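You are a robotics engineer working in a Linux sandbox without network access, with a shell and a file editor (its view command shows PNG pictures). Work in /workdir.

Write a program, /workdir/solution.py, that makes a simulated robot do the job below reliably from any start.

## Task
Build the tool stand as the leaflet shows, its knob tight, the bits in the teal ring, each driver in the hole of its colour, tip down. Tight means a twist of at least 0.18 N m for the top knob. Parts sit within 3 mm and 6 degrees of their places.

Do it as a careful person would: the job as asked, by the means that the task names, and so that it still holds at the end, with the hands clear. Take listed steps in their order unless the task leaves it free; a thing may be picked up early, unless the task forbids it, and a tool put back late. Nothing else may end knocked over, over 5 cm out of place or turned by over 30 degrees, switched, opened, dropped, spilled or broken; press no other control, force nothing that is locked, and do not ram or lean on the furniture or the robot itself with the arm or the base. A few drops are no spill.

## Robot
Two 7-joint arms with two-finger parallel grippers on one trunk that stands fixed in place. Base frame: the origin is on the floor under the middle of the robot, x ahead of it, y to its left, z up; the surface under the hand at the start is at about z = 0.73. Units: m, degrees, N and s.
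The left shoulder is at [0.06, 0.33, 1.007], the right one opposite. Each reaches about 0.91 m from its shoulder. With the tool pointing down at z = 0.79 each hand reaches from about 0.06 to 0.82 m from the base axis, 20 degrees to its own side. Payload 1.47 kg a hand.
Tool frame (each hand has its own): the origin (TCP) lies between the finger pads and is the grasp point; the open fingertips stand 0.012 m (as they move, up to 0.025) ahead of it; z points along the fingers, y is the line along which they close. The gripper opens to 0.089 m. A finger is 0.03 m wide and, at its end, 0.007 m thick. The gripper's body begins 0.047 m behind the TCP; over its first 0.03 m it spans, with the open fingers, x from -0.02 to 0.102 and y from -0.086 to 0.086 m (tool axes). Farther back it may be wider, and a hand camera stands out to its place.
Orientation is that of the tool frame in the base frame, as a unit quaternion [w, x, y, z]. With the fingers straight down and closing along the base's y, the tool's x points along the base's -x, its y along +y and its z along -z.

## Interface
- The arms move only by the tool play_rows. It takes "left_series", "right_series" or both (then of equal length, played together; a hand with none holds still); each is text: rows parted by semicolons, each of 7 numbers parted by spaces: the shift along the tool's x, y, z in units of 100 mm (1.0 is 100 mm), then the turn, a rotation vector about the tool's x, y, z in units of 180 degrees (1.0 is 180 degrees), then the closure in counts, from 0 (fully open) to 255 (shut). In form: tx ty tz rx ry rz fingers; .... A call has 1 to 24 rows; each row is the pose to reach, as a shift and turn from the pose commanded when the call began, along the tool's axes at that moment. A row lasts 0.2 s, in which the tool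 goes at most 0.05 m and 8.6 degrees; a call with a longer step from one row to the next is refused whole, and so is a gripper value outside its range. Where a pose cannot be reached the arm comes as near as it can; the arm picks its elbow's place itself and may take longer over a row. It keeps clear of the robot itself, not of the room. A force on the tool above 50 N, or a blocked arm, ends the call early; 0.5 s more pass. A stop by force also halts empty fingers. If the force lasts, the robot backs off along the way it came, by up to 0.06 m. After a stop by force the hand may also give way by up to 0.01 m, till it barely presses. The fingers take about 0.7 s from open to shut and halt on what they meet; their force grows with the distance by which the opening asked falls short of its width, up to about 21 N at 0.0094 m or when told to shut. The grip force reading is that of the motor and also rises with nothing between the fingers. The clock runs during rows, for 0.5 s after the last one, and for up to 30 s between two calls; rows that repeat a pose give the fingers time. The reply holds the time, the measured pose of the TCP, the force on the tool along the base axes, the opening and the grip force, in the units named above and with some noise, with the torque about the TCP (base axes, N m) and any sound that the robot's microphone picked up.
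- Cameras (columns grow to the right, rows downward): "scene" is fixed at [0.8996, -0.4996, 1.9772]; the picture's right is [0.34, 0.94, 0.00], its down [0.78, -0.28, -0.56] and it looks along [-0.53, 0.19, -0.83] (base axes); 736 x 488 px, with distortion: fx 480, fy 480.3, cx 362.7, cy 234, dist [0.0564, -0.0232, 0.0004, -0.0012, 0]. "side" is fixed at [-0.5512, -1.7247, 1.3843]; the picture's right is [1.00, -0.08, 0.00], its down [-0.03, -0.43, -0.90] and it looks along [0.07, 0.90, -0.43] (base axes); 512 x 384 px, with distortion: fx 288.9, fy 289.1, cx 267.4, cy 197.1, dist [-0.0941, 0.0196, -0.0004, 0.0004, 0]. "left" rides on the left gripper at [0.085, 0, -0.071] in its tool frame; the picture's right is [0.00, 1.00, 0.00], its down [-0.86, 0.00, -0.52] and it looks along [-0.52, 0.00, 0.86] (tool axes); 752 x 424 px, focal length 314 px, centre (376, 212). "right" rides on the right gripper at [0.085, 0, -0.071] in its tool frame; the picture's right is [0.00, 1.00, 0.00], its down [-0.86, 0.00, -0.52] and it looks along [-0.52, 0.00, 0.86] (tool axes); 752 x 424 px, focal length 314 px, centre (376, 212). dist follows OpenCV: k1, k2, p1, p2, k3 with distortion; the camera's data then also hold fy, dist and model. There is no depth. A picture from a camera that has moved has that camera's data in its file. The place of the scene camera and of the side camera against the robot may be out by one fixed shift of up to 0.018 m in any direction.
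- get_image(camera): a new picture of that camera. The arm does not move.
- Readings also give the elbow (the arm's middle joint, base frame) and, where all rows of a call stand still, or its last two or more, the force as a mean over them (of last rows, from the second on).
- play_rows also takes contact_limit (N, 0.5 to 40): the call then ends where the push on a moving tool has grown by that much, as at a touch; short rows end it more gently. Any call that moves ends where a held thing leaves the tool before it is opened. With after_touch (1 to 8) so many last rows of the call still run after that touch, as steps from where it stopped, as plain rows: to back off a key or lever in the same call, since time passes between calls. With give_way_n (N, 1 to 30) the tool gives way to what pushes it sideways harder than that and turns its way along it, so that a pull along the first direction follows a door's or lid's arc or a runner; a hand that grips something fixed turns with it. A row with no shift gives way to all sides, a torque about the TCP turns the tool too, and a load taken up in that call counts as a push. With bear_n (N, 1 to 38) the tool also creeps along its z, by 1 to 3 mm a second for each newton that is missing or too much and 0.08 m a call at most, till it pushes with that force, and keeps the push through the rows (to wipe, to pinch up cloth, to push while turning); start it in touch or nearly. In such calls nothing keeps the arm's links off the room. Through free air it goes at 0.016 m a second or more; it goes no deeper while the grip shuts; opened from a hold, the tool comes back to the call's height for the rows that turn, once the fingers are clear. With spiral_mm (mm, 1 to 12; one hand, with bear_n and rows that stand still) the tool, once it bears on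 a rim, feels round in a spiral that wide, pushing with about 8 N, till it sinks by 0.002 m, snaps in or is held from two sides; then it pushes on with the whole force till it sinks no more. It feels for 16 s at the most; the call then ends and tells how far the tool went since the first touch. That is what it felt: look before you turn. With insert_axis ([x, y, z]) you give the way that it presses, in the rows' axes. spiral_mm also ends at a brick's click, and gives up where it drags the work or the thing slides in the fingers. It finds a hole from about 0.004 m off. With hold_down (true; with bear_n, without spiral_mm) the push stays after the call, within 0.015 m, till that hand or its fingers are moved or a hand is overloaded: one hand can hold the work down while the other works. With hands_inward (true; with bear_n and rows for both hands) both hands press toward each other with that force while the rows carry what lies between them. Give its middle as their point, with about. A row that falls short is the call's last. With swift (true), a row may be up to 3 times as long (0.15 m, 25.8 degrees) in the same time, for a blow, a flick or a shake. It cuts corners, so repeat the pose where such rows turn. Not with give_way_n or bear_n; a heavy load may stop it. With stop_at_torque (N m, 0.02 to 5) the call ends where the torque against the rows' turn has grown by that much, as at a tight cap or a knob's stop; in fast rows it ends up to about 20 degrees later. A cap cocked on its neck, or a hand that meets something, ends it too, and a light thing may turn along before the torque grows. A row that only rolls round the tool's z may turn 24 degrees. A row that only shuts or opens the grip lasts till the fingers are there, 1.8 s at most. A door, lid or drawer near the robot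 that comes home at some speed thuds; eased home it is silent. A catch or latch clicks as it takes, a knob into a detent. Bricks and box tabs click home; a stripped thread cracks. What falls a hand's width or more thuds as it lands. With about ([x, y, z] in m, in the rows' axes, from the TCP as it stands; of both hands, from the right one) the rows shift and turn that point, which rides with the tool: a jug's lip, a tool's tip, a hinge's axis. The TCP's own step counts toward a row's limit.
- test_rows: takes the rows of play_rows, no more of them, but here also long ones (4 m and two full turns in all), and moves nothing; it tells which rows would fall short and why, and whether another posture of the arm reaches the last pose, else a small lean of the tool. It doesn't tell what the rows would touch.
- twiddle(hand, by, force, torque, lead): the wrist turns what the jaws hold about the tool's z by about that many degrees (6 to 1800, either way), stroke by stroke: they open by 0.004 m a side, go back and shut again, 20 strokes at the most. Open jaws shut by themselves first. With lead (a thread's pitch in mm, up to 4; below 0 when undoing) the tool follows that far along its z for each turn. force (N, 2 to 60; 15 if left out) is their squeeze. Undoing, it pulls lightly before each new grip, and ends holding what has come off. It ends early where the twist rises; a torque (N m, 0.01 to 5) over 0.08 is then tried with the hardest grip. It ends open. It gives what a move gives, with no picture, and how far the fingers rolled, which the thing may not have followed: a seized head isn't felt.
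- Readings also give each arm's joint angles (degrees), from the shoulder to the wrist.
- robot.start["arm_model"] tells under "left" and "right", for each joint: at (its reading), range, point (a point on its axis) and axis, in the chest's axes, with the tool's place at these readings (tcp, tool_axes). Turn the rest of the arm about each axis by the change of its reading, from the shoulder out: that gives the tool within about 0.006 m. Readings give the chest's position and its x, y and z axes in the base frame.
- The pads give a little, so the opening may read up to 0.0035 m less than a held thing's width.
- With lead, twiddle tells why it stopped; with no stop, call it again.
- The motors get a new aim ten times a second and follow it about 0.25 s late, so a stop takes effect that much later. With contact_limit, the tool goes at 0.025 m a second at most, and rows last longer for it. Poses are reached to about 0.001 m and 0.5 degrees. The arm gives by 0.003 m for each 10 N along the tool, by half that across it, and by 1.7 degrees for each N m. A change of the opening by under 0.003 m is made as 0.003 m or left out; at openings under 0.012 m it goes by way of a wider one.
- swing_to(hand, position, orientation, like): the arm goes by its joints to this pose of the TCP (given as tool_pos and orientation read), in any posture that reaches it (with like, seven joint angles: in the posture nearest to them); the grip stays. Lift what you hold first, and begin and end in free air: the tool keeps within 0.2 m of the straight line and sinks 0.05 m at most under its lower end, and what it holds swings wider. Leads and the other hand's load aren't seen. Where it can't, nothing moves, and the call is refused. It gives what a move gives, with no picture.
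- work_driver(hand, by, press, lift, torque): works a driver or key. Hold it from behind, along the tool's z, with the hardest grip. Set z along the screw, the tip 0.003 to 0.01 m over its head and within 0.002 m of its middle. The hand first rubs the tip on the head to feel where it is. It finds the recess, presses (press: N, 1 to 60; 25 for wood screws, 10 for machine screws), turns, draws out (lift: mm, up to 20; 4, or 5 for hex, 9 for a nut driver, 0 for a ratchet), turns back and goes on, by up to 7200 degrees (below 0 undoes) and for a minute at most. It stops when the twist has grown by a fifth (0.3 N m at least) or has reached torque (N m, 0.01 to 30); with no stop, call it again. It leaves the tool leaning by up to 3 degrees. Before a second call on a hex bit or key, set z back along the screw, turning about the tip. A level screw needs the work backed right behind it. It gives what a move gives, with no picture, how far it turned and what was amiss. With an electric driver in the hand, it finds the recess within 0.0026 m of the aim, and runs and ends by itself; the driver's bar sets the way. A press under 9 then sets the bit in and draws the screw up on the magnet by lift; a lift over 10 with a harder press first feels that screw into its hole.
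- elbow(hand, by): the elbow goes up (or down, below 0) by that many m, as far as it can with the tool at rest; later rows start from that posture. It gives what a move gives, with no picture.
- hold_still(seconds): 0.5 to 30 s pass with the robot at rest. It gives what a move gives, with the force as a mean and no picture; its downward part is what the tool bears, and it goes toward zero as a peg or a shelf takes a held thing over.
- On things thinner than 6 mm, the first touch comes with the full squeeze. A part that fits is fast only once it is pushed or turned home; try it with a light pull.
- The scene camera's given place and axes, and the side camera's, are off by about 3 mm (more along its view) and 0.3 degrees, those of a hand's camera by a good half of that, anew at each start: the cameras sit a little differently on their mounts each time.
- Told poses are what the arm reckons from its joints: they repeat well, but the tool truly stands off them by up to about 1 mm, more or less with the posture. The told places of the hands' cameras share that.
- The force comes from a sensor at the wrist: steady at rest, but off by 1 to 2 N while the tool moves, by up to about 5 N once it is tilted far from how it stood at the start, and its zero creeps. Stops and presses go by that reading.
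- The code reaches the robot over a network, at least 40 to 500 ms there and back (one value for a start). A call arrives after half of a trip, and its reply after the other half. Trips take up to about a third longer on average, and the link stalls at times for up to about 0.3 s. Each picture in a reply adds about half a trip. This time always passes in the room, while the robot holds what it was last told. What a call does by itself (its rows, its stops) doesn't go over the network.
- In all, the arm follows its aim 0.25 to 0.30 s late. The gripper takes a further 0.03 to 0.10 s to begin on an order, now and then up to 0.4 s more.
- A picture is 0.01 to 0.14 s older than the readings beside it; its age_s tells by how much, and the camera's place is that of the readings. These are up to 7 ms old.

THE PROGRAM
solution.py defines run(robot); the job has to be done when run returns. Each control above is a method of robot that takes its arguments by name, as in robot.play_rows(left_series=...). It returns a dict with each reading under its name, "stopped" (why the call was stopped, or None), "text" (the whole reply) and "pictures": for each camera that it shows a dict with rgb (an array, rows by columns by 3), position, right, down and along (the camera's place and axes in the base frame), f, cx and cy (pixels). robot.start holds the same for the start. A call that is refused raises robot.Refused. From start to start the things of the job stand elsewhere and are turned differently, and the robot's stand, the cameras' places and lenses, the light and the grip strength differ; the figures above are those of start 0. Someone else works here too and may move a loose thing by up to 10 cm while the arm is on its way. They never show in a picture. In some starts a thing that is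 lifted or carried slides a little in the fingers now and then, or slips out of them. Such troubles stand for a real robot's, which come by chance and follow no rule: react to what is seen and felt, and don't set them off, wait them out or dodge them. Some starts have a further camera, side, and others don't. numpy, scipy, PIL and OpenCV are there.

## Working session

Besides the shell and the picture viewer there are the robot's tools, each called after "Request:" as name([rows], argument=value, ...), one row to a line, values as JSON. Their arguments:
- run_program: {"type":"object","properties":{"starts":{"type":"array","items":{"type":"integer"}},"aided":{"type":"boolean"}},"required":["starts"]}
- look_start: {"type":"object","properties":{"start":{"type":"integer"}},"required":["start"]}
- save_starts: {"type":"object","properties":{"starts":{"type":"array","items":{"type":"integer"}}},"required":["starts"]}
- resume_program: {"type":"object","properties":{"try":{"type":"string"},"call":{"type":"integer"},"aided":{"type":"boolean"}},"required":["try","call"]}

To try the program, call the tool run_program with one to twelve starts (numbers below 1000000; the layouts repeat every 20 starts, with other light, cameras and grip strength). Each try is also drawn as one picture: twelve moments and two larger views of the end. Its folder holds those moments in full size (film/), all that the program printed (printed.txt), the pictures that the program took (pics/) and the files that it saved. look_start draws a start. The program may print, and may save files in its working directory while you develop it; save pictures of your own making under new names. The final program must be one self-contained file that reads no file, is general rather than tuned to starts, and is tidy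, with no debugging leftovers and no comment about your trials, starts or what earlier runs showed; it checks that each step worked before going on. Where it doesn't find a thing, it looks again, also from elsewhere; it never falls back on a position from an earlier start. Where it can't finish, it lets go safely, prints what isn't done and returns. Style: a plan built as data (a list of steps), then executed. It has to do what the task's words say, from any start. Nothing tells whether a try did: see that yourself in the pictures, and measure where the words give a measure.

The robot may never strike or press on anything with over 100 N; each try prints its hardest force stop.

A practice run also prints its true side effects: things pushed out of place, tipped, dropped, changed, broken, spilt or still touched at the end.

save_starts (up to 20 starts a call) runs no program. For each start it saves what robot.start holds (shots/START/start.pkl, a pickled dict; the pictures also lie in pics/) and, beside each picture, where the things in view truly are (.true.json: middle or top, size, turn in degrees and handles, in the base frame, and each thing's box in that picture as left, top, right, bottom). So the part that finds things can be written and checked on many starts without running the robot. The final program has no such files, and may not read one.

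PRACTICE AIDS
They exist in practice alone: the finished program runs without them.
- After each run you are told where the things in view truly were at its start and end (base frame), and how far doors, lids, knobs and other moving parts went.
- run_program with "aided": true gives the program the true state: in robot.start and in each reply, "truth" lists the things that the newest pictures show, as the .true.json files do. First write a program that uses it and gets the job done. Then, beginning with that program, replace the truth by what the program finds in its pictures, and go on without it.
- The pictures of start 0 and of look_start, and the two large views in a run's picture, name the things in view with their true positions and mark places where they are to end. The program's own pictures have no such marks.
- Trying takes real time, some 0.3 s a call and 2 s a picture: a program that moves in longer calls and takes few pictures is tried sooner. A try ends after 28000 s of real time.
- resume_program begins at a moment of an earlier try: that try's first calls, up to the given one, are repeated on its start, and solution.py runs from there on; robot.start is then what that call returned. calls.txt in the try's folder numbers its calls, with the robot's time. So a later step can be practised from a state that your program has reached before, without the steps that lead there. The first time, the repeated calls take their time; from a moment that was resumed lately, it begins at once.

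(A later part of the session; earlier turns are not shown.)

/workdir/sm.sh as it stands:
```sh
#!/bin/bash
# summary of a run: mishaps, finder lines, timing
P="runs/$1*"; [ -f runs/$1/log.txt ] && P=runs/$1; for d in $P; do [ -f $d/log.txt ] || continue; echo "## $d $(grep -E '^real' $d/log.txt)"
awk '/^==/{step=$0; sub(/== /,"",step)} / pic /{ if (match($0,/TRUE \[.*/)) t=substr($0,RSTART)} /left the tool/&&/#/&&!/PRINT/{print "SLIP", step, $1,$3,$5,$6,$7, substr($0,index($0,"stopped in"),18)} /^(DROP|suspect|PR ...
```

```bash
cd /workdir && cat src/f_bench.py | sed -n 330,620p
```

```text
        try:
            return list(self.visit(self.choose_views(targets, [part.middle], count, self.airspace().with_stray(BIT), others)).values())
        finally:
            part.state = state

    # ------------------------------------------------------------ keeping track of things

    def track(self, parts, pictures, doubt, enough=0.5):
        """Moves these parts, as one, to where the pictures show them; tells whether they do."""
        found = fit_about(shift(*parts[0].middle), parts, pictures, doubt, self.bodies(*parts) + self.loads())
        clear = found.support > enough and found.points > 8
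        for part in parts * clear:
            part.pose = found.pose @ part.pose
        return clear

    def track_rack(self, picture):
        self.track([self.rack], [picture], FIXED)
        self.fill_rack()

    def track_stand(self, pictures, doubt=RESTING):
        """The stand is loose on the mat; the bits and drivers in it go along without being fitted."""
        before, placed = self.base.pose, self.in_state("placed")
        seen = self.track([self.base] + [part for part in placed if not part.kind.is_rod], pictures, doubt, 0.45)
        for part in placed:
            if part.kind.is_rod:
                part.pose = self.base.pose @ inverse(before) @ part.pose
        return seen

    def measure_stand(self, arm):
        """Finds the stand from close by, in this arm's own reckoning. The bare post shows only faintly how it is turned."""
        pictures = list(self.views_of(self.post, 0.175, [arm], (15, 70))) or list(self.views_of(self.post, 0.175, [self.other(arm)]))
        if pictures and not self.track_stand(pictures):
            stand = [self.base] + self.in_state("placed")
            group, shifts = Group(stand, self.base.pose), grid((0, 0), (-0.12, 0.12), (-0.12, 0.12), 2 * MM) - TABLE * Z
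            pose = shift(*shifts[sum(picture.rate(group, self.base.pose, shifts) for picture in pictures).argmax()]) @ self.base.pose
            pose = max((pose @ turn(Z, degrees) for degrees in range(-40, 41, 2)),
                       key=lambda turned: sum(picture.rate(group, turned, np.zeros((1, 3)))[0] for picture in pictures))
            for part, member in zip(stand, group.members):
                part.pose = pose @ member.pose
        if not all(self.track_stand(pictures, (*RESTING[:5], 6)) for _ in range(2)):
            raise Mishap("the stand is not clearly seen")

    def read_colours(self, spots, pictures):
        """Names eight colours; each of the spots gives the points of its colour for a picture."""
        samples = [[] for _ in spots]
        for picture in pictures:
            for found, place in zip(samples, spots):
                points = place(picture)
                points = points[picture.shows(points, self.bodies())]
                found += list(picture.colours(points)) if len(points) else []
            if all(len(found) >= 12 for found in samples):
                log("colours", name_colours([np.median(found, 0) for found in samples]))
                return name_colours([np.median(found, 0) for found in samples])
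        raise Mishap("not all colours can be seen")


# ---------------------------------------------------------------- finding the parts

def judge(kind, pose, pictures, doubt, others):
    """Fits a thing from this pose; the support of the result also counts its colour."""
    pose = fit(kind.shape, pose, pictures, doubt, others, reaches=(3, 1.5), turning=False).pose
    if kind.keyed:
        pose = best_turn(kind.shape, pose, pictures, others)
    found = fit(kind.shape, pose, pictures, doubt, others, reaches=(3, 2, 1, 1))
    match = max(tint(kind, carry(found.pose, kind.shape.spots), picture) for picture in pictures)
    return Fit(found.pose, found.support * (0.5 + 0.5 * match) * min(1, found.points / 50), found.points)


def spot(bench, part, picture, places, rests, state):
    """Looks for a thing that stands at one of these places of the table in one of these rests."""
    kind, others, best = part.kind, bench.bodies(part), Fit(None, 0.62)
    for other in others:
        if other.kind is not RACK and other.slot is None and kind is not LEAFLET:
            places = places[np.linalg.norm(places - other.pose[:3, 3], axis=1) > 0.8 * (other.kind.radius + kind.radius) * MM]
    suspects = [found for rest in rests for found in search(kind, [rest], np.zeros(len(places), int), places, picture)]
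    for _, pose in sorted(suspects, key=lambda suspect: -suspect[0])[:3]:
        doubt = (4, 4, 4, 3, 0.1, 2) if kind is LEAFLET else (4, 4, 0.5, 0.1, 0.1, 4)
        best = max(best, judge(kind, pose, [picture], doubt, others), key=lambda found: found.support)
    log("spot", part.name, round(best.support, 2), None if best.pose is None else (best.pose[:3, 3] / MM, round(yaw_of(best.pose))))
    if best.pose is not None:
        part.pose, part.state = best.pose, state


def find_fixtures(bench):
    """Measures how the cameras sit on the hands, and finds the base and the rack."""
    shots = {arm: [arm.first_shot] for arm in bench.arms}
    places = grid((0, 0), (0.25, 0.75), (-0.45, 0.35), 3 * MM)
    for arm in bench.arms:
        arm.set_opening(FULL_OPENING)
        arm.move(raised(arm.pose, max(0, 1.04 - arm.pose[2, 3])))
        arm.swing(tool_at((0.36, 0.3 * arm.sense, 1.05), 15 * arm.sense))
    for x, y, tilt, spread in ((0.38, 0.2, 12, 0), (0.30, 0.15, 15, 16), (0.46, 0.15, 5, 40)):
        pictures = []
        for arm in bench.arms:
            arm.move(tool_at((x, y * arm.sense, 1.03), 0, tilt))
            shots[arm].append(arm.shoot())
            arm.mount = measure_mount(shots[arm])
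            pictures.append(Picture(shots[arm][-1], arm.mount, arm.opening).balance((0.5, 0.0)))
        for fixture, picture in itertools.product((bench.base, bench.rack), pictures[::-1]):
            if fixture.pose is None:
                spot(bench, fixture, picture, places, [turn(Z, yaw) for yaw in range(-spread, spread + 1, 8)], "fixed")
        if bench.base.pose is not None and bench.rack.pose is not None:
            return bench.fill_rack()
    raise Mishap("the base or the rack was not found")


def find_leaflet(bench):
    """The leaflet stands behind the mat; unless it is seen, the hands keep to the mat."""
    places = grid(bench.post, (0.1, 0.26), (-0.15, 0.15), 3 * MM)
    rests = [turn(Z, yaw) @ turn(Y, -LEAFLET_SLOPE) for yaw in range(-28, 29, 4)]
    bench.ground = ground_round(bench.post, shift(*bench.post + MAT[0][1] * X))
    for arm, x, y in zip(bench.arms[::-1] * 2, (-0.08, -0.08, -0.13, -0.13), (-0.08, 0.0, -0.16, 0.08)):
        bench.travel(arm, tool_at(bench.post + (x, y, 0.25), 0, -15), FULL_OPENING)
        spot(bench, bench.leaflet, bench.look(arm), places, rests, "fixed")
        if bench.leaflet.pose is not None:
            bench.ground = ground_round(bench.post, bench.leaflet.pose)
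            return


def find_loose(bench):
    """Looks from one place after another until all the loose parts are found."""
    wanted, places = [bench.parts[name] for name in LOOSE_PARTS], grid(bench.post, (-0.25, 0.2), (-0.40, 0.40), 3 * MM)
    for picture in bench.overviews():
        for part in wanted:
            if part.pose is None:
                spot(bench, part, picture, places, [np.eye(4)], "loose")
        if all(part.pose is not None for part in wanted):
            return


def rests_of(kind):
    """Families of ways in which a part may lie: on either end, level or propped up, or on its side."""
    propped = [np.eye(4)] + [turn(np.r_[polar(1, toward), 0], lean) for lean in (8, 16, 26) for toward in range(0, 360, 30)]
    families = [[rest @ turn(Y, lean) for rest in propped] for lean in (0, 180)]
    families += [[turn(Z, yaw) @ turn(Y, 90)] for yaw in range(0, 360, 20) if 90 in kind.leans]
    return [[rest @ shift(z=-kind.height / 2 * MM) for rest in family] for family in families]


def suspects_of(bench, part, pictures, places, guesses=()):
    """The fits to these pictures of a part that lies anyhow at one of these places or hangs on the post, the best first.

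    A disc with its hub up also passes for one with its hub down, but not the other way round.
    """
    kind, others = part.kind, bench.bodies(part)
    ground, on_post = Relief(others).under, bench.post + np.outer(np.arange(BASE_TOP, STUD_TOP, 2) * MM, Z)
    trials = [(rests, *settle(kind, rests, places, ground)) for rests in rests_of(kind)]
    trials.append(([np.eye(4)], np.zeros(len(on_post), int), on_post))
    suspects = [found for trial in trials for picture in pictures for found in search(kind, *trial, picture)[:2]]
    poses = [*guesses, *(pose for _, pose in sorted(suspects, key=lambda suspect: -suspect[0])[:10])]
    fits = [judge(kind, pose, pictures, ANYHOW, others) for pose in poses]
    if fits:
        over = shift(z=kind.shape.rods[0][4] if kind.keyed else kind.height * MM) @ turn(Y, 180)
        fits.append(judge(kind, max(fits, key=lambda found: found.support).pose @ over, pictures, ANYHOW, others))
    return sorted(fits, key=lambda found: -found.support - 0.04 * kind.keyed * found.pose[2, 2])


def come_to_rest(part, pose, relief):
    """Notes where a part lies, made level and set on the ground where it nearly is."""
    if part.kind is SPACER and lean_of(pose) > 90:
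        pose = pose @ shift(z=SPACER.height * MM) @ turn(Y, 180)
    part.pose, part.state = pose, "loose"
    lean = lean_of(pose)
    if min(lean, 180 - lean) < 4:
        level = turn(unit(np.cross(pose[:3, 2], Z)), wrapped(lean, 180))
        part.pose = shift(*part.middle) @ level @ shift(*-part.middle) @ pose
    below = relief.under(part.points) - part.points[:, 2]
    sunk = below[below < 4 * MM].max(initial=-np.inf)
    part.pose = raised(part.pose, sunk if sunk > -3 * MM else 0)


def find_moved(bench, part):
    """Looks round the place where a loose part was last, then all over the bench, and checks each suspect from close by."""
    near = [] if part.pose is None else [np.r_[part.middle[:2], TABLE]]
    pictures = (picture for place in near for picture in bench.views_of(place, 0.22, bench.nearest_arms(place)[:1]))
    for picture in itertools.chain(pictures, bench.overviews()):
        for suspect in suspects_of(bench, part, [picture], grid(bench.post, (-0.25, 0.22), (-0.42, 0.42), 3 * MM))[:2]:
            middle = carry(suspect.pose, (0, 0, part.kind.height / 2 * MM))
            log("suspect", round(suspect.support, 2), middle / MM, suspect.pose[:3, 2])
            if suspect.support > 0.45 and part.unmissed(middle):
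                close_ups = bench.close_ups(part, suspect.pose, 3)
                places = grid(middle, (-0.04, 0.04), (-0.04, 0.04), 2 * MM)
                for found in suspects_of(bench, part, close_ups, places, [suspect.pose])[:1] if close_ups else []:
                    log("found", round(found.support, 2), carry(found.pose, (0, 0, part.kind.height / 2 * MM)) / MM, found.pose[:3, 2])
                    if found.support > 0.5:
                        return come_to_rest(part, found.pose, bench.relief(part))
                part.misses += [middle] * 2
    part.misses.clear()
    raise Mishap(f"the {part.name} is nowhere to be seen")


@dataclass
class Record:
    """Pictures of the bench, with the views that they were taken from and the poses that the things had."""
    views: list
    pictures: dict
    poses: dict


def record_bench(bench, kind):
    """Takes the pictures against which a rod of this kind will show if it falls."""
    middle = (bench.post + bench.rack.pose[:3, 3]) / 2
    targets = np.r_[grid(middle, (-0.1, 0.13), (-0.2, 0.2), 0.016), grid(middle, (-0.22, 0.2), (-0.3, 0.4), 0.035)]
    rim = np.c_[polar(0.052, np.arange(0, 360, 12)), np.zeros(30)]
    targets = np.concatenate([targets + 4 * MM * Z] + [bench.post + rim * scale + height * Z for scale, height in
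                                                       ((1, 0.03), (1, 0.085), (0.6, 0.085), (0.6, 0.11))])
    aims = [bench.post + 0.05 * Z, middle, bench.rack.pose[:3, 3] + 0.03 * X]
    views = bench.choose_views(targets, aims, 8, bench.relief().with_stray(kind), bench.bodies())
    bench.records[kind] = Record(views, bench.visit(views), {part: part.pose for part in bench.bodies()})


def changes_for(bench, part):
    record = bench.records[part.kind]
    pictures = bench.visit(record.views)
    moved = [Body(thing.shape, pose) for thing, before in record.poses.items()
             if thing.state == "lost" or distance_between(before, thing.pose) > 5 * MM
             for pose in [before] + [thing.pose] * (thing.state != "lost")]
    log("CHANGES", part.name, {k: picture.number for k, picture in pictures.items()}, {k: picture.number for k, picture in record.pictures.items()})
    return [Changes(picture, record.pictures[k], bench.bodies(), moved, part) for k, picture in pictures.items() if k in record.pictures]


def empty_holes(bench, kind):
    """The poses of a bit or driver in those holes of the rack and the stand that have none."""
    host, places, height = ("teal ring", BIT_HOLES, BIT_SEAT) if kind is BIT else ("colour disc", DRIVER_HOLES, DRIVER_SEAT)
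    holes = [bench.parts[host].pose @ shift(*np.array([*place, height]) * MM) for place in places]
    holes += [bench.rack.pose @ part.slot for part in bench.parts.values() if part.kind is kind]
    return [hole for hole in holes if all(distance_between(hole, part.pose) > 5 * MM for part in bench.bodies())]


def look_closer(bench, part, suspect, changes=()):
    """Looks from close by for a rod near this pose; returns the likeliest, with its log odds."""
    kind, others, stout = part.kind, bench.bodies(), np.mean(part.kind.stout) * MM * Z
    middle, pictures = carry(suspect, stout), bench.close_ups(part, suspect, 4 if kind is BIT else 3)
    log("CLOSER", part.name, [picture.number for picture in pictures], middle.round(4).tolist(), suspect[:3, 2].round(3).tolist())
    holes = [hole for hole in empty_holes(bench, kind) if np.linalg.norm(carry(hole, stout) - middle) < 0.025]
    if not pictures:
        return Fit(None, -np.inf)
    if kind is DRIVER:
        return likeliest_driver([*holes, suspect, suspect @ shift(*2 * stout) @ turn(Y, 180)], pictures, others, changes)
    ways = bits_in_holes(holes, 20) + bits_at_rest(middle, Relief(others, below=middle[2] + 8 * MM))
    ways = [(prior, axis, middles[part.unmissed(middles)]) for prior, axis, middles in ways]
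    return likeliest_bit([BitSpotter(picture, others) for picture in pictures], ways, changes)


def sightings(bench, part):
    """Looks for a bit or driver where it may have stayed, then by what has changed on the bench, and in its slot."""
    def allowed(points):
        return part.unmissed(points, seen) & np.all(np.abs(points[..., :2] - bench.post[:2] + (0.08, 0)) < (0.28, 0.5), -1)

    relief, holes, seen = Relief(bench.bodies()), empty_holes(bench, part.kind), []
    below = [hole for hole in holes if np.linalg.norm((hole - part.pose)[:2, 3]) < 12 * MM]
    for suspect in below[:1] or [part.pose] * int(relief.shortfall(part.points) > -8 * MM):
        yield look_closer(bench, part, suspect)
    changes, slots = changes_for(bench, part), [] if below else [bench.rack.pose @ part.slot]
    for _ in range(4):
        merit, middle, axis = search_rod(part.kind, changes, lambda points: relief.under(points, 2 * MM), allowed)
        log("suspect", round(merit, 2), None if middle is None else (middle / MM).round(), axis)
        if slots and (merit < 1.5 or seen):
            yield look_closer(bench, part, slots.pop())
        if merit > 0.3:
            seen.append(middle)
            yield look_closer(bench, part, pose_along(middle, axis, np.mean(part.kind.stout)), changes)


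def find_fallen(bench, part):
    """Takes the first sure sighting of a bit or driver, or else the best that is not too poor to try."""
    best = Fit(None, -2)
    for found in sightings(bench, part):
        log("found", round(found.support, 1), None if found.pose is None else (carry(found.pose, part.kind.height / 2 * MM * Z) / MM, found.pose[:3, 2]))
        if found.support > best.support and part.unmissed(carry(found.pose, part.kind.height / 2 * MM * Z)):
            best = found
        if best.support > 5:
            break
    if best.pose is None:
        part.misses.clear()
        raise Mishap(f"the {part.name} is nowhere to be seen")
    part.pose, part.state = best.pose, "loose"
    if part.kind is DRIVER and lean_of(part.pose) > 45:
        come_to_rest(part, best.pose, Relief(bench.bodies(part), below=part.points[:, 2].max()))


def find_again(bench, part):
    """Finds a part that is lost or stuck. A rod that stands in the rack counts as racked, in whichever slot."""
    part.state = "lost"
    if not part.kind.is_rod:
        return find_moved(bench, part)
    find_fallen(bench, part)
    for other in bench.parts.values():
        if other.kind is part.kind and part.is_at(bench.rack.pose @ other.slot, 4.5):
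            part.slot, other.slot, part.state, part.may_lean = other.slot, part.slot, "racked", part.kind is BIT
            return bench.fill_rack()
```

```bash
cd /workdir && for s in 41 42 44 47 51; do ./sm.sh 028_start$s; done; grep -n "stand moved" runs/028*/log.txt
```

```text
## runs/028_start41 real 3050 cpu 870
spiral [-0.1 0.4 6.2] [ 0.18 0.02 -0.06]
DROP bit 6 [ 15.09 26.98 153.13]
!! dropped on purpose
found -1.8 (array([517.74, 131.36, 838.44]), array([ 0.57, -0.82, 0. ])) TRUE [0.503, 0.134, 0.844] tilt 151 yaw 36.0
suspect 2.37 [500. 131. 845.] [-0.14 -0.18 0.97]
found -2.5 (array([499.61, 130.17, 848.54]), array([ 0.24, 0.58, -0.78])) TRUE [0.503, 0.134, 0.844] tilt 151 yaw 36.0
suspect 1.49 [503. 126. 852.] [-0.07 -0.48 0.87]
found -2.4 (array([504.71, 118.96, 838.44]), array([-0.09, -1. , 0. ])) TRUE [0.503, 0.134, 0.844] tilt 151 yaw 36.0
suspect 1.37 [501. 135. 838.] [ 0.02 -0.29 0.96]
found -1.5 (array([495.73, 128.77, 848.27]), array([ 0.44, 0.48, -0.75])) TRUE [0.503, 0.134, 0.844] tilt 151 yaw 36.0
suspect 1.38 [496. 132. 852.] [-0.49 -0.14 0.86]
found 2.4 (array([504.42, 118.67, 838.44]), array([-0.09, -1. , 0. ])) TRUE [0.503, 0.134, 0.844] tilt 151 yaw 36.0
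!! the fingers met something on their way to the bit 6
found 3.9 (array([510.54, 126.56, 838.44]), array([-0.42, 0.91, 0. ])) TRUE [0.509, 0.126, 0.841] tilt 90 yaw 18.0
suspect 2.3 [511. 123. 840.] [-0.24 0.97 -0.01]
found 9.4 (array([512.51, 121.61, 838.44]), array([ 0.42, -0.91, 0. ])) TRUE [0.509, 0.126, 0.841] tilt 90 yaw 18.0
!! the fingers missed the bit 6
found -3.9 (array([517.74, 131.36, 838.44]), array([ 0.57, -0.82, 0. ])) TRUE [0.509, 0.106, 0.841] tilt 90 yaw -6.0
suspect 2.19 [510. 104. 840.] [0.1 0.99 0.1 ]
found 7.1 (array([505.8 , 101.95, 838.44]), array([0.09, 1. , 0. ])) TRUE [0.509, 0.106, 0.841] tilt 90 yaw -6.0
found 13.5 (array([380.97, 328.54, 732.1 ]), array([ 0.87, -0.5 , 0. ])) TRUE [0.381, 0.328, 0.732] tilt 90 yaw -121.0
DROP bit 4 [ -42.71 -192.66 40.58]
!! dropped on purpose
found 8.9 (array([447.55, -82.11, 747.26]), array([0., 0., 1.])) TRUE [0.448, -0.082, 0.748] tilt 0 yaw -91.0
DROP bit 3 [ 7.65 -60.86 102.94]
!! dropped on purpose
suspect 2.6 [480. 44. 732.] [-0.85 0.52 -0.04]
found 16.1 (array([479.07, 44.37, 732.1 ]), array([-0.91, 0.42, 0. ])) TRUE [0.48, 0.043, 0.732] tilt 90 yaw 67.0
stand moved [ 1.96 -3.19 -0.22] 1.3835837742879626
stand moved [ 3.27 -0.49 0.24] 1.0640444858686515
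DROP bit 2 [-31.32 -18.6 142.28]
!! dropped on purpose
found -6.9 (array([458.66, 97.17, 838.76]), array([ 0.34, -0.94, 0. ])) TRUE [0.48, 0.043, 0.732] tilt 90 yaw 67.0
suspect 2.03 [449. 79. 811.] [-0.54 0.84 0.05]
found -2.1 (array([451.34, 80.7 , 812.94]), array([-0.34, 0.94, 0. ])) TRUE [0.449, 0.077, 0.815] tilt 61 yaw -75.0
suspect 1.67 [444. 87. 812.] [-0.04 1. -0.05]
found 0.6 (array([448.08, 75.17, 812.94]), array([-0.82, 0.57, 0. ])) TRUE [0.449, 0.077, 0.815] tilt 61 yaw -75.0
suspect 1.19 [443. 81. 818.] [-0.47 0.78 0.4 ]
found -4.7 (array([449.28, 80.32, 812.94]), array([-0.26, 0.97, 0. ])) TRUE [0.449, 0.077, 0.815] tilt 61 yaw -75.0
suspect 1.16 [452. 87. 810.] [-0.84 -0.49 0.23]
found -3.1 (array([442.07, 90.25, 812.94]), array([0.17, 0.98, 0. ])) TRUE [0.449, 0.077, 0.815] tilt 61 yaw -75.0
!! the fingers missed the bit 2
found -3.4 (array([462.91, 65.11, 812.94]), array([-1. , 0.09, 0. ])) TRUE [0.431, -0.006, 0.732] tilt 90 yaw -87.0
suspect 3.1 [429. -7. 730.] [ 0.91 0.42 -0.01]
found 5.0 (array([430.34, -4.12, 732.1 ]), array([1., 0., 0.])) TRUE [0.431, -0.006, 0.732] tilt 90 yaw -87.0
DROP bit 1 [ -39.25 -229.68 41.34]
!! dropped on purpose
suspect 1.11 [482. 137. 846.] [0. 0.09 1. ]
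found 8.2 (array([ 448.08, -156.52, 747.5 ]), array([0., 0., 1.])) TRUE [0.448, -0.157, 0.748] tilt 0 yaw -96.0
found 9.5 (array([524.96, 110.41, 845.36]), array([0.19, 0.03, 0.98])) TRUE [0.479, 0.138, 0.846] tilt 10 yaw -65.0 TRUE [0.525, 0.11, 0.846] tilt 12 
found 10.3 (array([478.52, 137.51, 845.48]), array([ 0.15, -0.03, 0.99])) TRUE [0.479, 0.138, 0.846] tilt 10 yaw -65.0
INSPECT 2 8 7 -4 -2 1
## runs/028_start42 real 1827 cpu 305
spiral [1.5 4.8 4.9] [ 0.03 -0.03 -0.03]
DROP bit 6 [ -41.54 -142.69 39.86]
!! dropped on purpose
suspect 0.55 [184. 180. 729.] [-0.17 0.99 -0.01]
found 5.7 (array([ 498.87, -183.72, 747.52]), array([ 0.13, -0.13, 0.98])) TRUE [0.5, -0.184, 0.748] tilt 14 yaw -75.0
DROP bit 5 [ -32.34 -144.8 55.59]
!! dropped on purpose
suspect 2.33 [ 501. -194. 756.] [0.06 0.06 1. ]
found 20.4 (array([ 500.93, -194.09, 755.5 ]), array([0., 0., 1.])) TRUE [0.502, -0.195, 0.756] tilt 0 yaw -98.0
DROP bit 3 [ 1.05 -58.73 107.65]
!! dropped on purpose
suspect 1.51 [ 532. -104. 743.] [ 0.38 -0.06 0.92]
found 3.0 (array([ 536.04, -106.85, 744. ]), array([0., 0., 1.])) TRUE [0.537, -0.107, 0.744] tilt 0 yaw 118.0
suspect 1.19 [ 539. -105. 738.] [-1. 0.05 -0.05]
found 1.6 (array([ 484.15, -256.24, 743.53]), array([-0.09, 1. , 0. ])) TRUE [0.537, -0.107, 0.744] tilt 0 yaw 118.0
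found 5.1 (array([ 535.78, -107.04, 744. ]), array([0., 0., 1.])) TRUE [0.537, -0.107, 0.744] tilt 0 yaw 118.0
DROP bit 2 [-32.07 -56.89 107.4 ]
!! dropped on purpose
suspect 2.63 [ 499. -116. 731.] [0.6 0.8 0.03]
found 6.1 (array([ 500.13, -117.65, 732.1 ]), array([-0.57, -0.82, 0. ])) 
found 14.0 (array([392.81, 219.25, 732.1 ]), array([-0.97, -0.26, 0. ])) TRUE [0.392, 0.219, 0.732] tilt 90 yaw -75.0
DROP bit 1 [-16.65 -44.47 122.28]
!! dropped on purpose
found -2.5 (array([538.3 , -53.14, 854.56]), array([-0.5 , -0.87, 0. ])) 
suspect 4.12 [ 427. -167. 731.] [-0.85 0.53 0.02]
found 16.2 (array([ 427.8 , -169.46, 732.1 ]), array([ 0.82, -0.57, 0. ])) TRUE [0.428, -0.17, 0.732] tilt 90 yaw -127.0
INSPECT 11 12 3 5 16 7
## runs/028_start44 real 2982 cpu 738
spiral [ 0.2 0.1 -1.4] [ 0.03 0.04 -0.03]
spiral [0.5 0.2 0.4] [0.01 0. 0. ]
DROP bit 6 [ 15.9 27.32 153.3 ]
!! dropped on purpose
found -5.0 (array([550.69, -4.81, 838.41]), array([-0.97, 0.26, 0. ])) TRUE [0.541, 0.015, 0.814] tilt 92 yaw -131.0
suspect 2.29 [542. 11. 813.] [-0.73 0.68 0.01]
found -1.7 (array([545.98, 8.27, 812.34]), array([ 0.87, -0.5 , 0. ])) TRUE [0.541, 0.015, 0.814] tilt 92 yaw -131.0
suspect 1.64 [549. 7. 811.] [-0.95 0.32 0.04]
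found 0.7 (array([554.5 , 3.48, 812.34]), array([-0.87, 0.5 , 0. ])) TRUE [0.541, 0.015, 0.814] tilt 92 yaw -131.0
suspect 0.99 [534. 17. 813.] [-0.72 0.69 0.11]
found -5.7 (array([525.64, 8.05, 812.34]), array([0.82, 0.57, 0. ])) TRUE [0.541, 0.015, 0.814] tilt 92 yaw -131.0
suspect 0.95 [548. 13. 818.] [-0.26 0.7 0.66]
found -1.6 (array([557.79, 6.4 , 812.34]), array([-0.91, 0.42, 0. ])) TRUE [0.541, 0.015, 0.814] tilt 92 yaw -131.0
!! the fingers missed the bit 6
found -0.1 (array([541.8 , 10.33, 812.34]), array([0.94, 0.34, 0. ])) TRUE [0.53, 0.123, 0.732] tilt 90 yaw -112.0
suspect 2.4 [529. 118. 733.] [ 0.91 -0.41 -0.03]
found 10.1 (array([530.33, 121.54, 732.1 ]), array([ 0.94, -0.34, 0. ])) TRUE [0.53, 0.123, 0.732] tilt 90 yaw -112.0
SLIP put bit 5 in the teal ring #381 play2 [0.4909, -0.1974, 0.7882] stopped in row 2 (
!! the bit 5 slipped out of the fingers
found 12.7 (array([ 497.79, -208.76, 746.77]), array([-0.03, 0.03, 1. ])) TRUE [0.499, -0.207, 0.748] tilt 0 yaw -82.0
DROP bit 5 [ -41.68 -166.36 39.53]
!! dropped on purpose
found 9.9 (array([ 499.84, -217.6 , 742.79]), array([0.17, 0.98, 0. ])) TRUE [0.498, -0.218, 0.744] tilt 90 yaw 170.0
found 9.3 (array([ 376.22, -203.6 , 732.1 ]), array([ 0.87, -0.5 , 0. ])) TRUE [0.375, -0.203, 0.732] tilt 90 yaw -120.0
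SLIP put bit 5 in the teal ring #466 play24 [0.363, -0.1051, 0.8611] stopped in row 16 
!! the right arm slip
suspect 2.54 [ 374. -105. 731.] [0.77 0.63 0.11]
found 4.8 (array([ 372.9 , -104.16, 732.1 ]), array([0.64, 0.77, 0. ])) TRUE [0.373, -0.104, 0.732] tilt 90 yaw 143.0
suspect 1.73 [ 372. -113. 732.] [-0.6 -0.8 -0.02]
found -5.0 (array([ 491.44, -198.4 , 742.79]), array([0.42, 0.91, 0. ])) TRUE [0.373, -0.104, 0.732] tilt 90 yaw 143.0
found 8.9 (array([ 371.97, -103.98, 732.1 ]), array([0.64, 0.77, 0. ])) TRUE [0.373, -0.104, 0.732] tilt 90 yaw 143.0
!! the fingers missed the bit 5
found 6.3 (array([ 375.01, -105.93, 732.1 ]), array([0.64, 0.77, 0. ])) TRUE [0.374, -0.104, 0.732] tilt 90 yaw -40.0
DROP bit 4 [ -42.01 -191.48 40.52]
!! dropped on purpose
found -4.3 (array([ 485.41, -222.01, 732.1 ]), array([-0.09, 1. , 0. ])) TRUE [0.499, -0.231, 0.748] tilt 12 yaw -105.0
suspect 0.74 [ 691. -507. 731.] [-0.23 -0.97 0.09]
found -4.2 (array([ 677.11, -510.93, 732.1 ]), array([0.09, 1. , 0. ])) TRUE [0.499, -0.231, 0.748] tilt 12 yaw -105.0
suspect 0.71 [ 192. -303. 729.] [-0.65 0.76 0.07]
found -2.9 (array([ 200.93, -294.51, 732.1 ]), array([ 1. , -0.09, 0. ])) 
suspect 0.61 [ 210. -286. 736.] [-0.79 -0.32 0.52]
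found -3.3 (array([ 223.56, -289.08, 732.1 ]), array([ 0.42, -0.91, 0. ])) 
suspect 0.67 [ 204. -292. 733.] [-0.35 0.52 0.78]
found -3.7 (array([ 217.83, -287.25, 732.1 ]), array([-0.57, 0.82, 0. ])) 
!! the bit 4 is nowhere to be seen
found 0.0 (array([ 215.43, -306.45, 732.1 ]), array([0.26, 0.97, 0. ])) 
suspect 0.5 [ 498. -202. 739.] [ 0.55 -0.49 0.67]
found 11.9 (array([ 498.61, -231.87, 746.66]), array([0.04, 0.24, 0.97])) TRUE [0.499, -0.231, 0.748] tilt 12 yaw -105.0
SLIP put bit 4 in the teal ring #765 play12 [0.5007, -0.1521, 0.8231] stopped in row 4 (
!! the right arm slip
suspect 1.87 [ 498. -220. 743.] [0.5 0.86 0.11]
found 10.0 (array([ 497.58, -226.98, 743.2 ]), array([ 0.09, -1. , 0. ])) TRUE [0.496, -0.222, 0.744] tilt 90 yaw -177.0
spiral [-4.9 -1.7 9.4] [-0.04 -0.07 -0.04]
DROP bit 1 [ -41.69 -269.45 40.59]
!! dropped on purpose
found 4.9 (array([ 496.21, -307.93, 746.57]), array([-0.16, 0.11, 0.98])) TRUE [0.497, -0.306, 0.748] tilt 8 yaw -75.0
suspect 0.86 [547. -56. 841.] [-0.84 0.29 0.47]
found -3.2 (array([534.07, -42.66, 859.03]), array([-1., 0., 0.])) 
suspect 0.94 [522. -10. 847.] [ 0.07 -0.01 1. ]
found -2.7 (array([523.57, -10.32, 850.29]), array([0., 0., 1.])) 
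suspect 0.64 [557. -59. 837.] [ 0.74 -0.61 0.29]
found -2.3 (array([554.58, -73.17, 838.39]), array([-0.91, -0.42, 0. ])) 
suspect 0.58 [526. -8. 837.] [-0.32 0.02 0.95]
found -5.4 (array([519.38, -7.58, 850.29]), array([0., 0., 1.])) 
spiral [ 0.2 -0.7 1.1] [0.05 0.09 0.02]
INSPECT 13 16 0 4 3 11
## runs/028_start47 real 2666 cpu 730
SLIP put the well disc on the post #31 play24 [0.5007, 0.1087, 0.8112] stopped in row 5 (
!! the left arm slip
suspect 0.92 [496.59 107.06 742.76] [-0.01 -0. 1. ]
found 0.84 [495.97 107.24 743.87] [ 0. -0. 1.] TRUE [0.496, 0.106, 0.744] tilt 0
SLIP put the teal ring on the post #126 play12 [0.4565, -0.2075, 0.7925] stopped in row 1 (
!! the right arm slip
suspect 0.95 [ 460.81 -205.46 739.14] [-0.02 0.01 1. ]
found 0.82 [ 459.52 -205.16 741.11] [-0. 0. 1.] TRUE [0.459, -0.205, 0.741] tilt 0
SLIP screw the knob tight #166 play3 [0.4801, -0.0479, 0.7823] stopped in row 3 (
!! the knob slipped out of the fingers
suspect 0.81 [479.26 -48.71 742.73] [-0.04 0. 1. ]
found 0.84 [479.94 -48.66 741.51] [0.02 0. 1. ] 
!! the bit 6 slipped out of the fingers
SLIP put bit 6 in the teal ring #244 play5 [0.5421, -0.1716, 0.7935] stopped in row 1 (
found 10.2 (array([ 546.83, -183.28, 747.52]), array([-0.18, 0.01, 0.98])) TRUE [0.546, -0.182, 0.748] tilt 10 yaw -135.0
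SLIP put bit 6 in the teal ring #278 play7 [0.5415, -0.1723, 0.8021] stopped in row 1 (
DROP bit 6 [-14.05 -64.46 122.82]
!! dropped on purpose
found 10.0 (array([ 548.5 , -183.37, 747.84]), array([0., 0., 1.])) TRUE [0.548, -0.182, 0.748] tilt 0 yaw -97.0
DROP bit 5 [ 2.94 -64.05 108.46]
!! dropped on purpose
suspect 1.95 [ 589. -112. 748.] [-0.16 0.07 0.98]
found -1.4 (array([ 590.02, -109.32, 744. ]), array([0., 0., 1.])) TRUE [0.589, -0.111, 0.744] tilt 0 yaw -163.0
suspect 1.62 [ 587. -107. 741.] [ 0.94 -0.3 0.17]
found -2.7 (array([ 537.12, -218.62, 743.9 ]), array([0., 1., 0.])) TRUE [0.589, -0.111, 0.744] tilt 0 yaw -163.0
found 3.3 (array([ 588.71, -112.09, 744. ]), array([0., 0., 1.])) TRUE [0.589, -0.111, 0.744] tilt 0 yaw -163.0
suspect 1.21 [ 590. -102. 730.] [ 0.19 0.97 -0.17]
found 14.5 (array([ 589.26, -111.7 , 744. ]), array([0., 0., 1.])) TRUE [0.589, -0.111, 0.744] tilt 0 yaw -163.0
SLIP put bit 5 in the teal ring #426 play3 [0.5889, -0.1243, 0.7854] stopped in row 3 (
!! the bit 5 slipped out of the fingers
suspect 1.9 [ 591. -111. 748.] [-0.26 -0.02 0.97]
found 1.7 (array([ 589.59, -110.58, 744. ]), array([0., 0., 1.])) TRUE [0.589, -0.111, 0.744] tilt 0 yaw -163.0
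suspect 1.5 [ 590. -111. 739.] [ 0.2 -0.22 0.95]
found -2.0 (array([ 537.12, -218.62, 743.9 ]), array([0., 1., 0.])) TRUE [0.589, -0.111, 0.744] tilt 0 yaw -163.0
found 16.1 (array([ 589.47, -111.7 , 744. ]), array([0., 0., 1.])) TRUE [0.589, -0.111, 0.744] tilt 0 yaw -163.0
DROP bit 4 [ -41.07 -193. 39.61]
!! dropped on purpose
found -2.7 (array([ 536.37, -219.72, 733.79]), array([-0.04, 0.99, 0.12])) TRUE [0.548, -0.232, 0.748] tilt 0 yaw -83.0
suspect 1.01 [ 288. -425. 729.] [-0.92 0.4 -0. ]
found -7.9 (array([ 301.96, -438.59, 732.1 ]), array([ 0.09, -1. , 0. ])) TRUE [0.548, -0.232, 0.748] tilt 0 yaw -83.0
suspect 0.96 [ 550. -199. 744.] [ 0.6 0.75 -0.28]
found -6.1 (array([ 536.37, -192.87, 732.1 ]), array([0., 1., 0.])) TRUE [0.548, -0.232, 0.748] tilt 0 yaw -83.0
suspect 0.9 [623. -29. 840.] [-0.05 -0.6 0.8 ]
found -4.9 (array([608.56, -29.7 , 839.73]), array([-0.09, -1. , 0. ])) TRUE [0.548, -0.232, 0.748] tilt 0 yaw -83.0
suspect 0.95 [622. -36. 848.] [-0.03 -0.61 0.8 ]
found -6.5 (array([622.46, -34.97, 846.89]), array([-0.05, -0.6 , 0.8 ])) TRUE [0.548, -0.232, 0.748] tilt 0 yaw -83.0
!! the bit 4 is nowhere to be seen
found 1.5 (array([611.96, -22.27, 851.63]), array([0., 0., 1.])) TRUE [0.548, -0.232, 0.748] tilt 0 yaw -83.0
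suspect 1.01 [ 290. -168. 729.] [-0.49 0.87 -0.03]
found 17.2 (array([ 548.94, -232.94, 747.46]), array([0.05, 0.06, 1. ])) TRUE [0.548, -0.232, 0.748] tilt 0 yaw -83.0
DROP bit 3 [ 10.32 -51.91 119.2 ]
!! dropped on purpose
suspect 3.12 [ 599. -101. 826.] [ 0.06 -0. 1. ]
found 11.9 (array([599.29, -99.89, 825.43]), array([0., 0., 1.])) TRUE [0.599, -0.1, 0.826] tilt 0 yaw 56.0
spiral [-1.3 0.3 1.3] [ 0.16 -0.08 -0.01]
DROP bit 2 [ -41.3 -242.54 40.03]
!! dropped on purpose
found 5.7 (array([ 548.25, -282.55, 747.95]), array([-0.03, 0.1 , 0.99])) 
DROP bit 1 [-22.93 -98.42 94.39]
!! dropped on purpose
suspect 3.28 [ 567. -151. 732.] [ 0.3 0.95 -0.05]
found 10.8 (array([ 566.5 , -148.46, 732.1 ]), array([0.17, 0.98, 0. ])) 
found 11.0 (array([ 423.93, -298.57, 732.1 ]), array([ 0.71, -0.71, 0. ])) 
INSPECT 5 8 2 7 7 0
## runs/028_start51 real 2248 cpu 309
DROP bit 6 [ -31.41 -110.4 62.46]
!! dropped on purpose
suspect 3.06 [419. 11. 730.] [0.31 0.95 0.05]
found 11.1 (array([416.27, 9.81, 732.1 ]), array([0.5 , 0.87, 0. ])) TRUE [0.416, 0.01, 0.732] tilt 90 yaw -31.0
found 12.9 (array([375.74, 347.15, 732.1 ]), array([0.5 , 0.87, 0. ])) TRUE [0.375, 0.349, 0.732] tilt 90 yaw -30.0
DROP bit 5 [ -30.57 -142.74 73.97]
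!! dropped on purpose
suspect 3.88 [340. -31. 731.] [ 0.69 0.72 -0.05]
found 14.8 (array([336.62, -32.23, 732.1 ]), array([-0.57, -0.82, 0. ])) TRUE [0.338, -0.033, 0.732] tilt 90 yaw 142.0
DROP bit 4 [-30.09 -96.49 82.37]
!! dropped on purpose
suspect 2.83 [420. 18. 730.] [0.49 0.87 0.04]
found 7.6 (array([416.5 , 18.95, 732.1 ]), array([0.64, 0.77, 0. ])) TRUE [0.417, 0.018, 0.732] tilt 90 yaw -37.0
SLIP put bit 4 in the teal ring #420 play2 [0.4029, 0.0022, 0.7583] stopped in row 2 (
!! the fingers missed the bit 4
found 11.5 (array([422.53, 12.8 , 732.1 ]), array([0.64, 0.77, 0. ])) TRUE [0.422, 0.013, 0.732] tilt 90 yaw 140.0
found 13.7 (array([373.72, 348.88, 732.1 ]), array([0.5 , 0.87, 0. ])) TRUE [0.373, 0.351, 0.732] tilt 90 yaw 150.0
DROP bit 3 [ 6.32 -53.89 118.87]
!! dropped on purpose
found -2.9 (array([472.8 , 84.7 , 825.08]), array([0., 0., 1.])) TRUE [0.46, 0.018, 0.732] tilt 90 yaw 177.0
suspect 4.22 [459. 16. 731.] [-0.16 0.99 0.05]
found 11.6 (array([459.77, 18.79, 732.1 ]), array([-0.09, -1. , 0. ])) TRUE [0.46, 0.018, 0.732] tilt 90 yaw 177.0
found 10.6 (array([373.87, 308.97, 732.1 ]), array([-0.5 , -0.87, 0. ])) TRUE [0.373, 0.309, 0.732] tilt 90 yaw 150.0
spiral [ 0. -0.8 1.7] [0.15 0.01 0. ]
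DROP bit 2 [-32.66 -57.45 108.07]
!! dropped on purpose
suspect 2.88 [412. 40. 743.] [0.05 0.1 0.99]
found 6.5 (array([410.53, 40.2 , 744. ]), array([0., 0., 1.])) TRUE [0.411, 0.041, 0.744] tilt 0 yaw -117.0
spiral [-0.5 0. 2.1] [ 0.07 -0.06 -0.02]
DROP bit 1 [ -23.32 -101. 93.54]
!! dropped on purpose
suspect 2.88 [412. -1. 731.] [-0.17 0.98 -0.1 ]
found 18.5 (array([413.65, 0.34, 732.1 ]), array([-0.09, 1. , 0. ])) 
found 16.7 (array([374.02, 347.97, 732.1 ]), array([0.87, 0.5 , 0. ])) 
INSPECT 1 9 7 12 10 2
runs/028_start41/log.txt:652:stand moved [ 1.96 -3.19 -0.22] 1.3835837742879626
runs/028_start41/log.txt:710:stand moved [ 3.27 -0.49  0.24] 1.0640444858686515
```

```bash
cd /workdir && cat devhook.py v/x.py v/inject.py build.py; ls runs/028_start43 | grep -v pkl | head
```

```text
# ================= development hook
import os as _os, pickle as _pk, time as _time, traceback as _tb
SC = np.array([1e3] * 3 + [57.3] * 3)
np.set_printoptions(suppress=True, precision=2, linewidth=200)
_f = open("log.txt", "w")
def log(*a):
    if a != (None,): _print(*a, file=_f, flush=True)
_NAMES = {"teal ring": "bit ring", "knob": "top knob"}
class _Rec:
    def __init__(s, r):
        s.r, s.start, s.Refused, s.n, s.last, s.move = r, r.start, r.Refused, globals().get("OFFSET", 0), r.start, globals().get("OFFSET", 0)
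        if "left" not in r.start.get("pictures", {}):
            s.start = dict(r.start, pictures={c: r.get_image(camera=c)["pictures"][c] for c in ("left", "right")}); s.n += 2
    def __getattr__(s, name):
        def call(**kw):
            s.n += 1
            try: rep = getattr(s.r, name)(**kw)
            except s.Refused as e:
                log(f"   #{s.n} REFUSED {name} {str(e)[:200]}"); raise
            if name == "get_image":
                c = kw["camera"]
                p = dict(rep["pictures"][c]); p["rgb"] = cv2.imencode(".png", p["rgb"])[1]
                a = _B[0].arms[c == "right"]
                _pk.dump({"pic": p, "opening": s.last.get(c + "_opening"), "mount": a.mount, "side": c,
                          "truth": rep.get("truth"), "world": {b.name: (b.pose, b.state) for b in _B[0].parts.values()},
                          "colours": {b.name: b.colour for b in _B[0].parts.values()}, "hold": a.hold, "load": a.load and a.load.name}, open(f"p{s.n:03d}.pkl", "wb"))
                extra = ""
                for q in _B[0].parts.values():
                    if q.state == "lost" and q.slot is None and q.pose is not None:
                        extra += "".join(f" TRUE {t['centre']} tilt {t['tilt']}" for t in rep.get("truth") or [] if _NAMES.get(q.name, q.name) == t["name"])
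                if a.load is not None and rep.get("truth"):
                    T = a.pose @ a.hold; mid = carry(T, (0, 0, a.load.kind.height / 2 * MM))
                    word = _NAMES.get(a.load.name, {"bit": "spare bit", "dri": "driver"}.get(a.load.name[:3], a.load.name))
                    ts = [t for t in rep["truth"] if word in t["name"]]
                    if ts:
                        t = min(ts, key=lambda t: np.linalg.norm(t["centre"] - mid)); d = (t["centre"] - mid) @ a.pose[:3, :3] / MM
                        extra = f"TRUE-held(tool) {d.round(1)} tilt {t['tilt']} mine {lean_of(T):.0f} dyaw {wrapped(t['yaw'] + 90 - yaw_of(T)):.0f}"
                for q in _B[0].in_state("lost", "loose"):
                    if q.kind.stout and rep.get("truth"):
                        known = [b.middle for b in _B[0].bodies(q)]
                        for t in rep["truth"]:
                            if ("spare" if q.kind is BIT else "driver") in t["name"] and min(np.linalg.norm(k - t["centre"]) for k in known) > 0.006:
                                extra += f" TRUE {t['centre']} tilt {t['tilt']} yaw {t['yaw']}"
                log(f"   #{s.n} pic {c}", extra)
            elif name != "test_rows":
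                s.last, s.move = rep, s.n
                h = kw.get("hand") or ("left" if "left_series" in kw else "right")
                extra = [l for l in rep["text"].split("\n") if not l.startswith(("time", "left_", "right_", "chest", "stopped")) and "joints allow" not in l]
                rows = kw.get(h + "_series", "").count(";") + 1
                stop = (rep["stopped"] or "").replace("the force on the tool changed by as much as was asked", "CONTACT").split("; the commanded")[0]
                log(f"   #{s.n} t{rep['time']:.0f} {name[:4]}{rows} {h[0]} {rep[h+'_tool_pos']} o{rep[h+'_opening']} F{rep[h+'_wrist_force']} J{[round(j) for j in rep[h+'_joint angles']]}", stop, *extra)
            else:
                if "fall short" in rep["text"]: log(f"   #{s.n} test", rep["text"][:200])
            return rep
        return call
_B = []
def dump(bench):
    d = {"arms": [({k: v for k, v in vars(a).items() if k in ("mount", "closure", "bias", "hold")}, a.load and a.load.name, a.grip and vars(a.grip)) for a in bench.arms],
         "more": {b.name: {k: v for k, v in vars(b).items() if k not in ("shape", "kind", "tried")} for b in bench.parts.values()},
         "holes": bench.hole_colours, "leaflet": bench.leaflet.pose, "dir": _os.getcwd(),
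         "stand_place": bench.stand_place, "records": {kind is BIT: ([(a.side, p) for a, p in r.views], {k: (p.source, p.number) for k, p in r.pictures.items()}, {q.name: p for q, p in r.poses.items()}) for kind, r in bench.records.items()}}
    _pk.dump(d, open(f"s{bench.robot.move:03d}.pkl", "wb")); log(f"   state s{bench.robot.move:03d}")
def restore(bench, f):
    d = _pk.load(open("/workdir/runs/" + f, "rb"))
    for n, v in d["more"].items():
        vars(getattr(bench, n) if n in ("base", "rack") else bench.parts[n]).update(v)
    for a, (v, load, seen) in zip(bench.arms, d["arms"]):
        vars(a).update(v); a.load = load and bench.parts[load]; a.grip = seen and Grip(**seen)
        a.read(bench.robot.start)
    bench.hole_colours = d["holes"]; bench.leaflet.pose = d.get("leaflet")
    if bench.post is not None: bench.ground = ground_round(bench.post, bench.leaflet.pose if bench.leaflet.pose is not None else shift(*bench.post + 0.125 * X))
    bench.stand_place = d.get("stand_place")
    for isbit, (v, pics, poses) in d.get("records", {True: d["record"]} if d.get("record") else {}).items():
        P = {}
        for k, (src, n) in pics.items():
            src = src or f.split("/")[0]
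            e = _pk.load(open(f"/workdir/runs/{src}/p{n:03d}.pkl", "rb"))
            P[k] = Picture(dict(e["pic"], rgb=cv2.imdecode(e["pic"]["rgb"], 1)), e["mount"], e["opening"]); P[k].source, P[k].number = src, n
        bench.records[BIT if isbit else DRIVER] = Record([(bench.arms[a == "right"], p) for a, p in v], P, {bench.parts[n]: p for n, p in poses.items()})
_look = Arm.look
def _look2(s):
    p = _look(s); p.number, p.source = s.robot.n, None
    return p
Arm.look = _look2
_init = Bench.__init__
def _init2(s, r):
    _init(s, r); _B.append(s)
    if globals().get("STATE"): restore(s, STATE)
Bench.__init__ = _init2
_run = run
_print = print
def print(*a, **k):
    _print(*a, **k); log("PRINT", *a)
def run(robot):
    t = _time.time(); c = _time.process_time()
    try:
        _run(_Rec(robot))
    except Exception:
        log(_tb.format_exc()); _print(_tb.format_exc()[-600:])
    log("real", round(_time.time() - t), "cpu", round(_time.process_time() - c))
import time as _t
DROPS=("bit",); SPAN=(-0.1,0.9); RATE=0.7; SEED=int(_t.time()*1000)%100000
PLAN[:]=PLAN[:[s.part for s in PLAN].index(DRIVER)]
# fault injection: each listed part is let fall once on its first carry
_rng=np.random.default_rng(globals().get('SEED',1)); _done=set(); _fly=Bench.fly
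def _fly2(s, arm, end, opening=None):
    p=arm.load
    if p is None or p.name in _done or not any(p.name.startswith(w) for w in DROPS) or _rng.uniform()>globals().get('RATE',1):
        if p is not None: _done.add(p.name)
        return _fly(s, arm, end, opening)
    _done.add(p.name)
    poses=s.way_to(arm,end); k=max(0,min(21,int(len(poses)*_rng.uniform(*globals().get('SPAN',(0.1,0.8))))))
    rows=arm.rows(poses[:k+2]); key=list(rows)[0]; c=int(255*(1-(arm.grip.width+14)/88.8))
    rr=[r if i<k else r.rsplit(' ',1)[0]+f' {c}' for i,r in enumerate(rows[key].split(';'))]
    arm.read(s.robot.play_rows(**{key:';'.join(rr)})); arm.open_to(0)
    log("DROP",p.name,((poses[k]@arm.hold)[:3,3]-s.post)/MM)
    raise Mishap("dropped on purpose")
Bench.fly=_fly2
ROUNDS=1
import glob,sys,re
s=''.join(open(f).read() for f in sorted(glob.glob('/workdir/src/[a-z]_*.py')))
if 'final' in sys.argv:
    s=''.join(l for l in s.splitlines(True) if not l.strip().startswith('log('))
else:
    s+=open('/workdir/devhook.py').read()
    for a in sys.argv[1:]: s+='\n'+open(a).read()
open('/workdir/solution.py','w').write(s); compile(s,'solution.py','exec')
calls.txt
film
film.png
log.txt
pics
printed.txt
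solution.py
```

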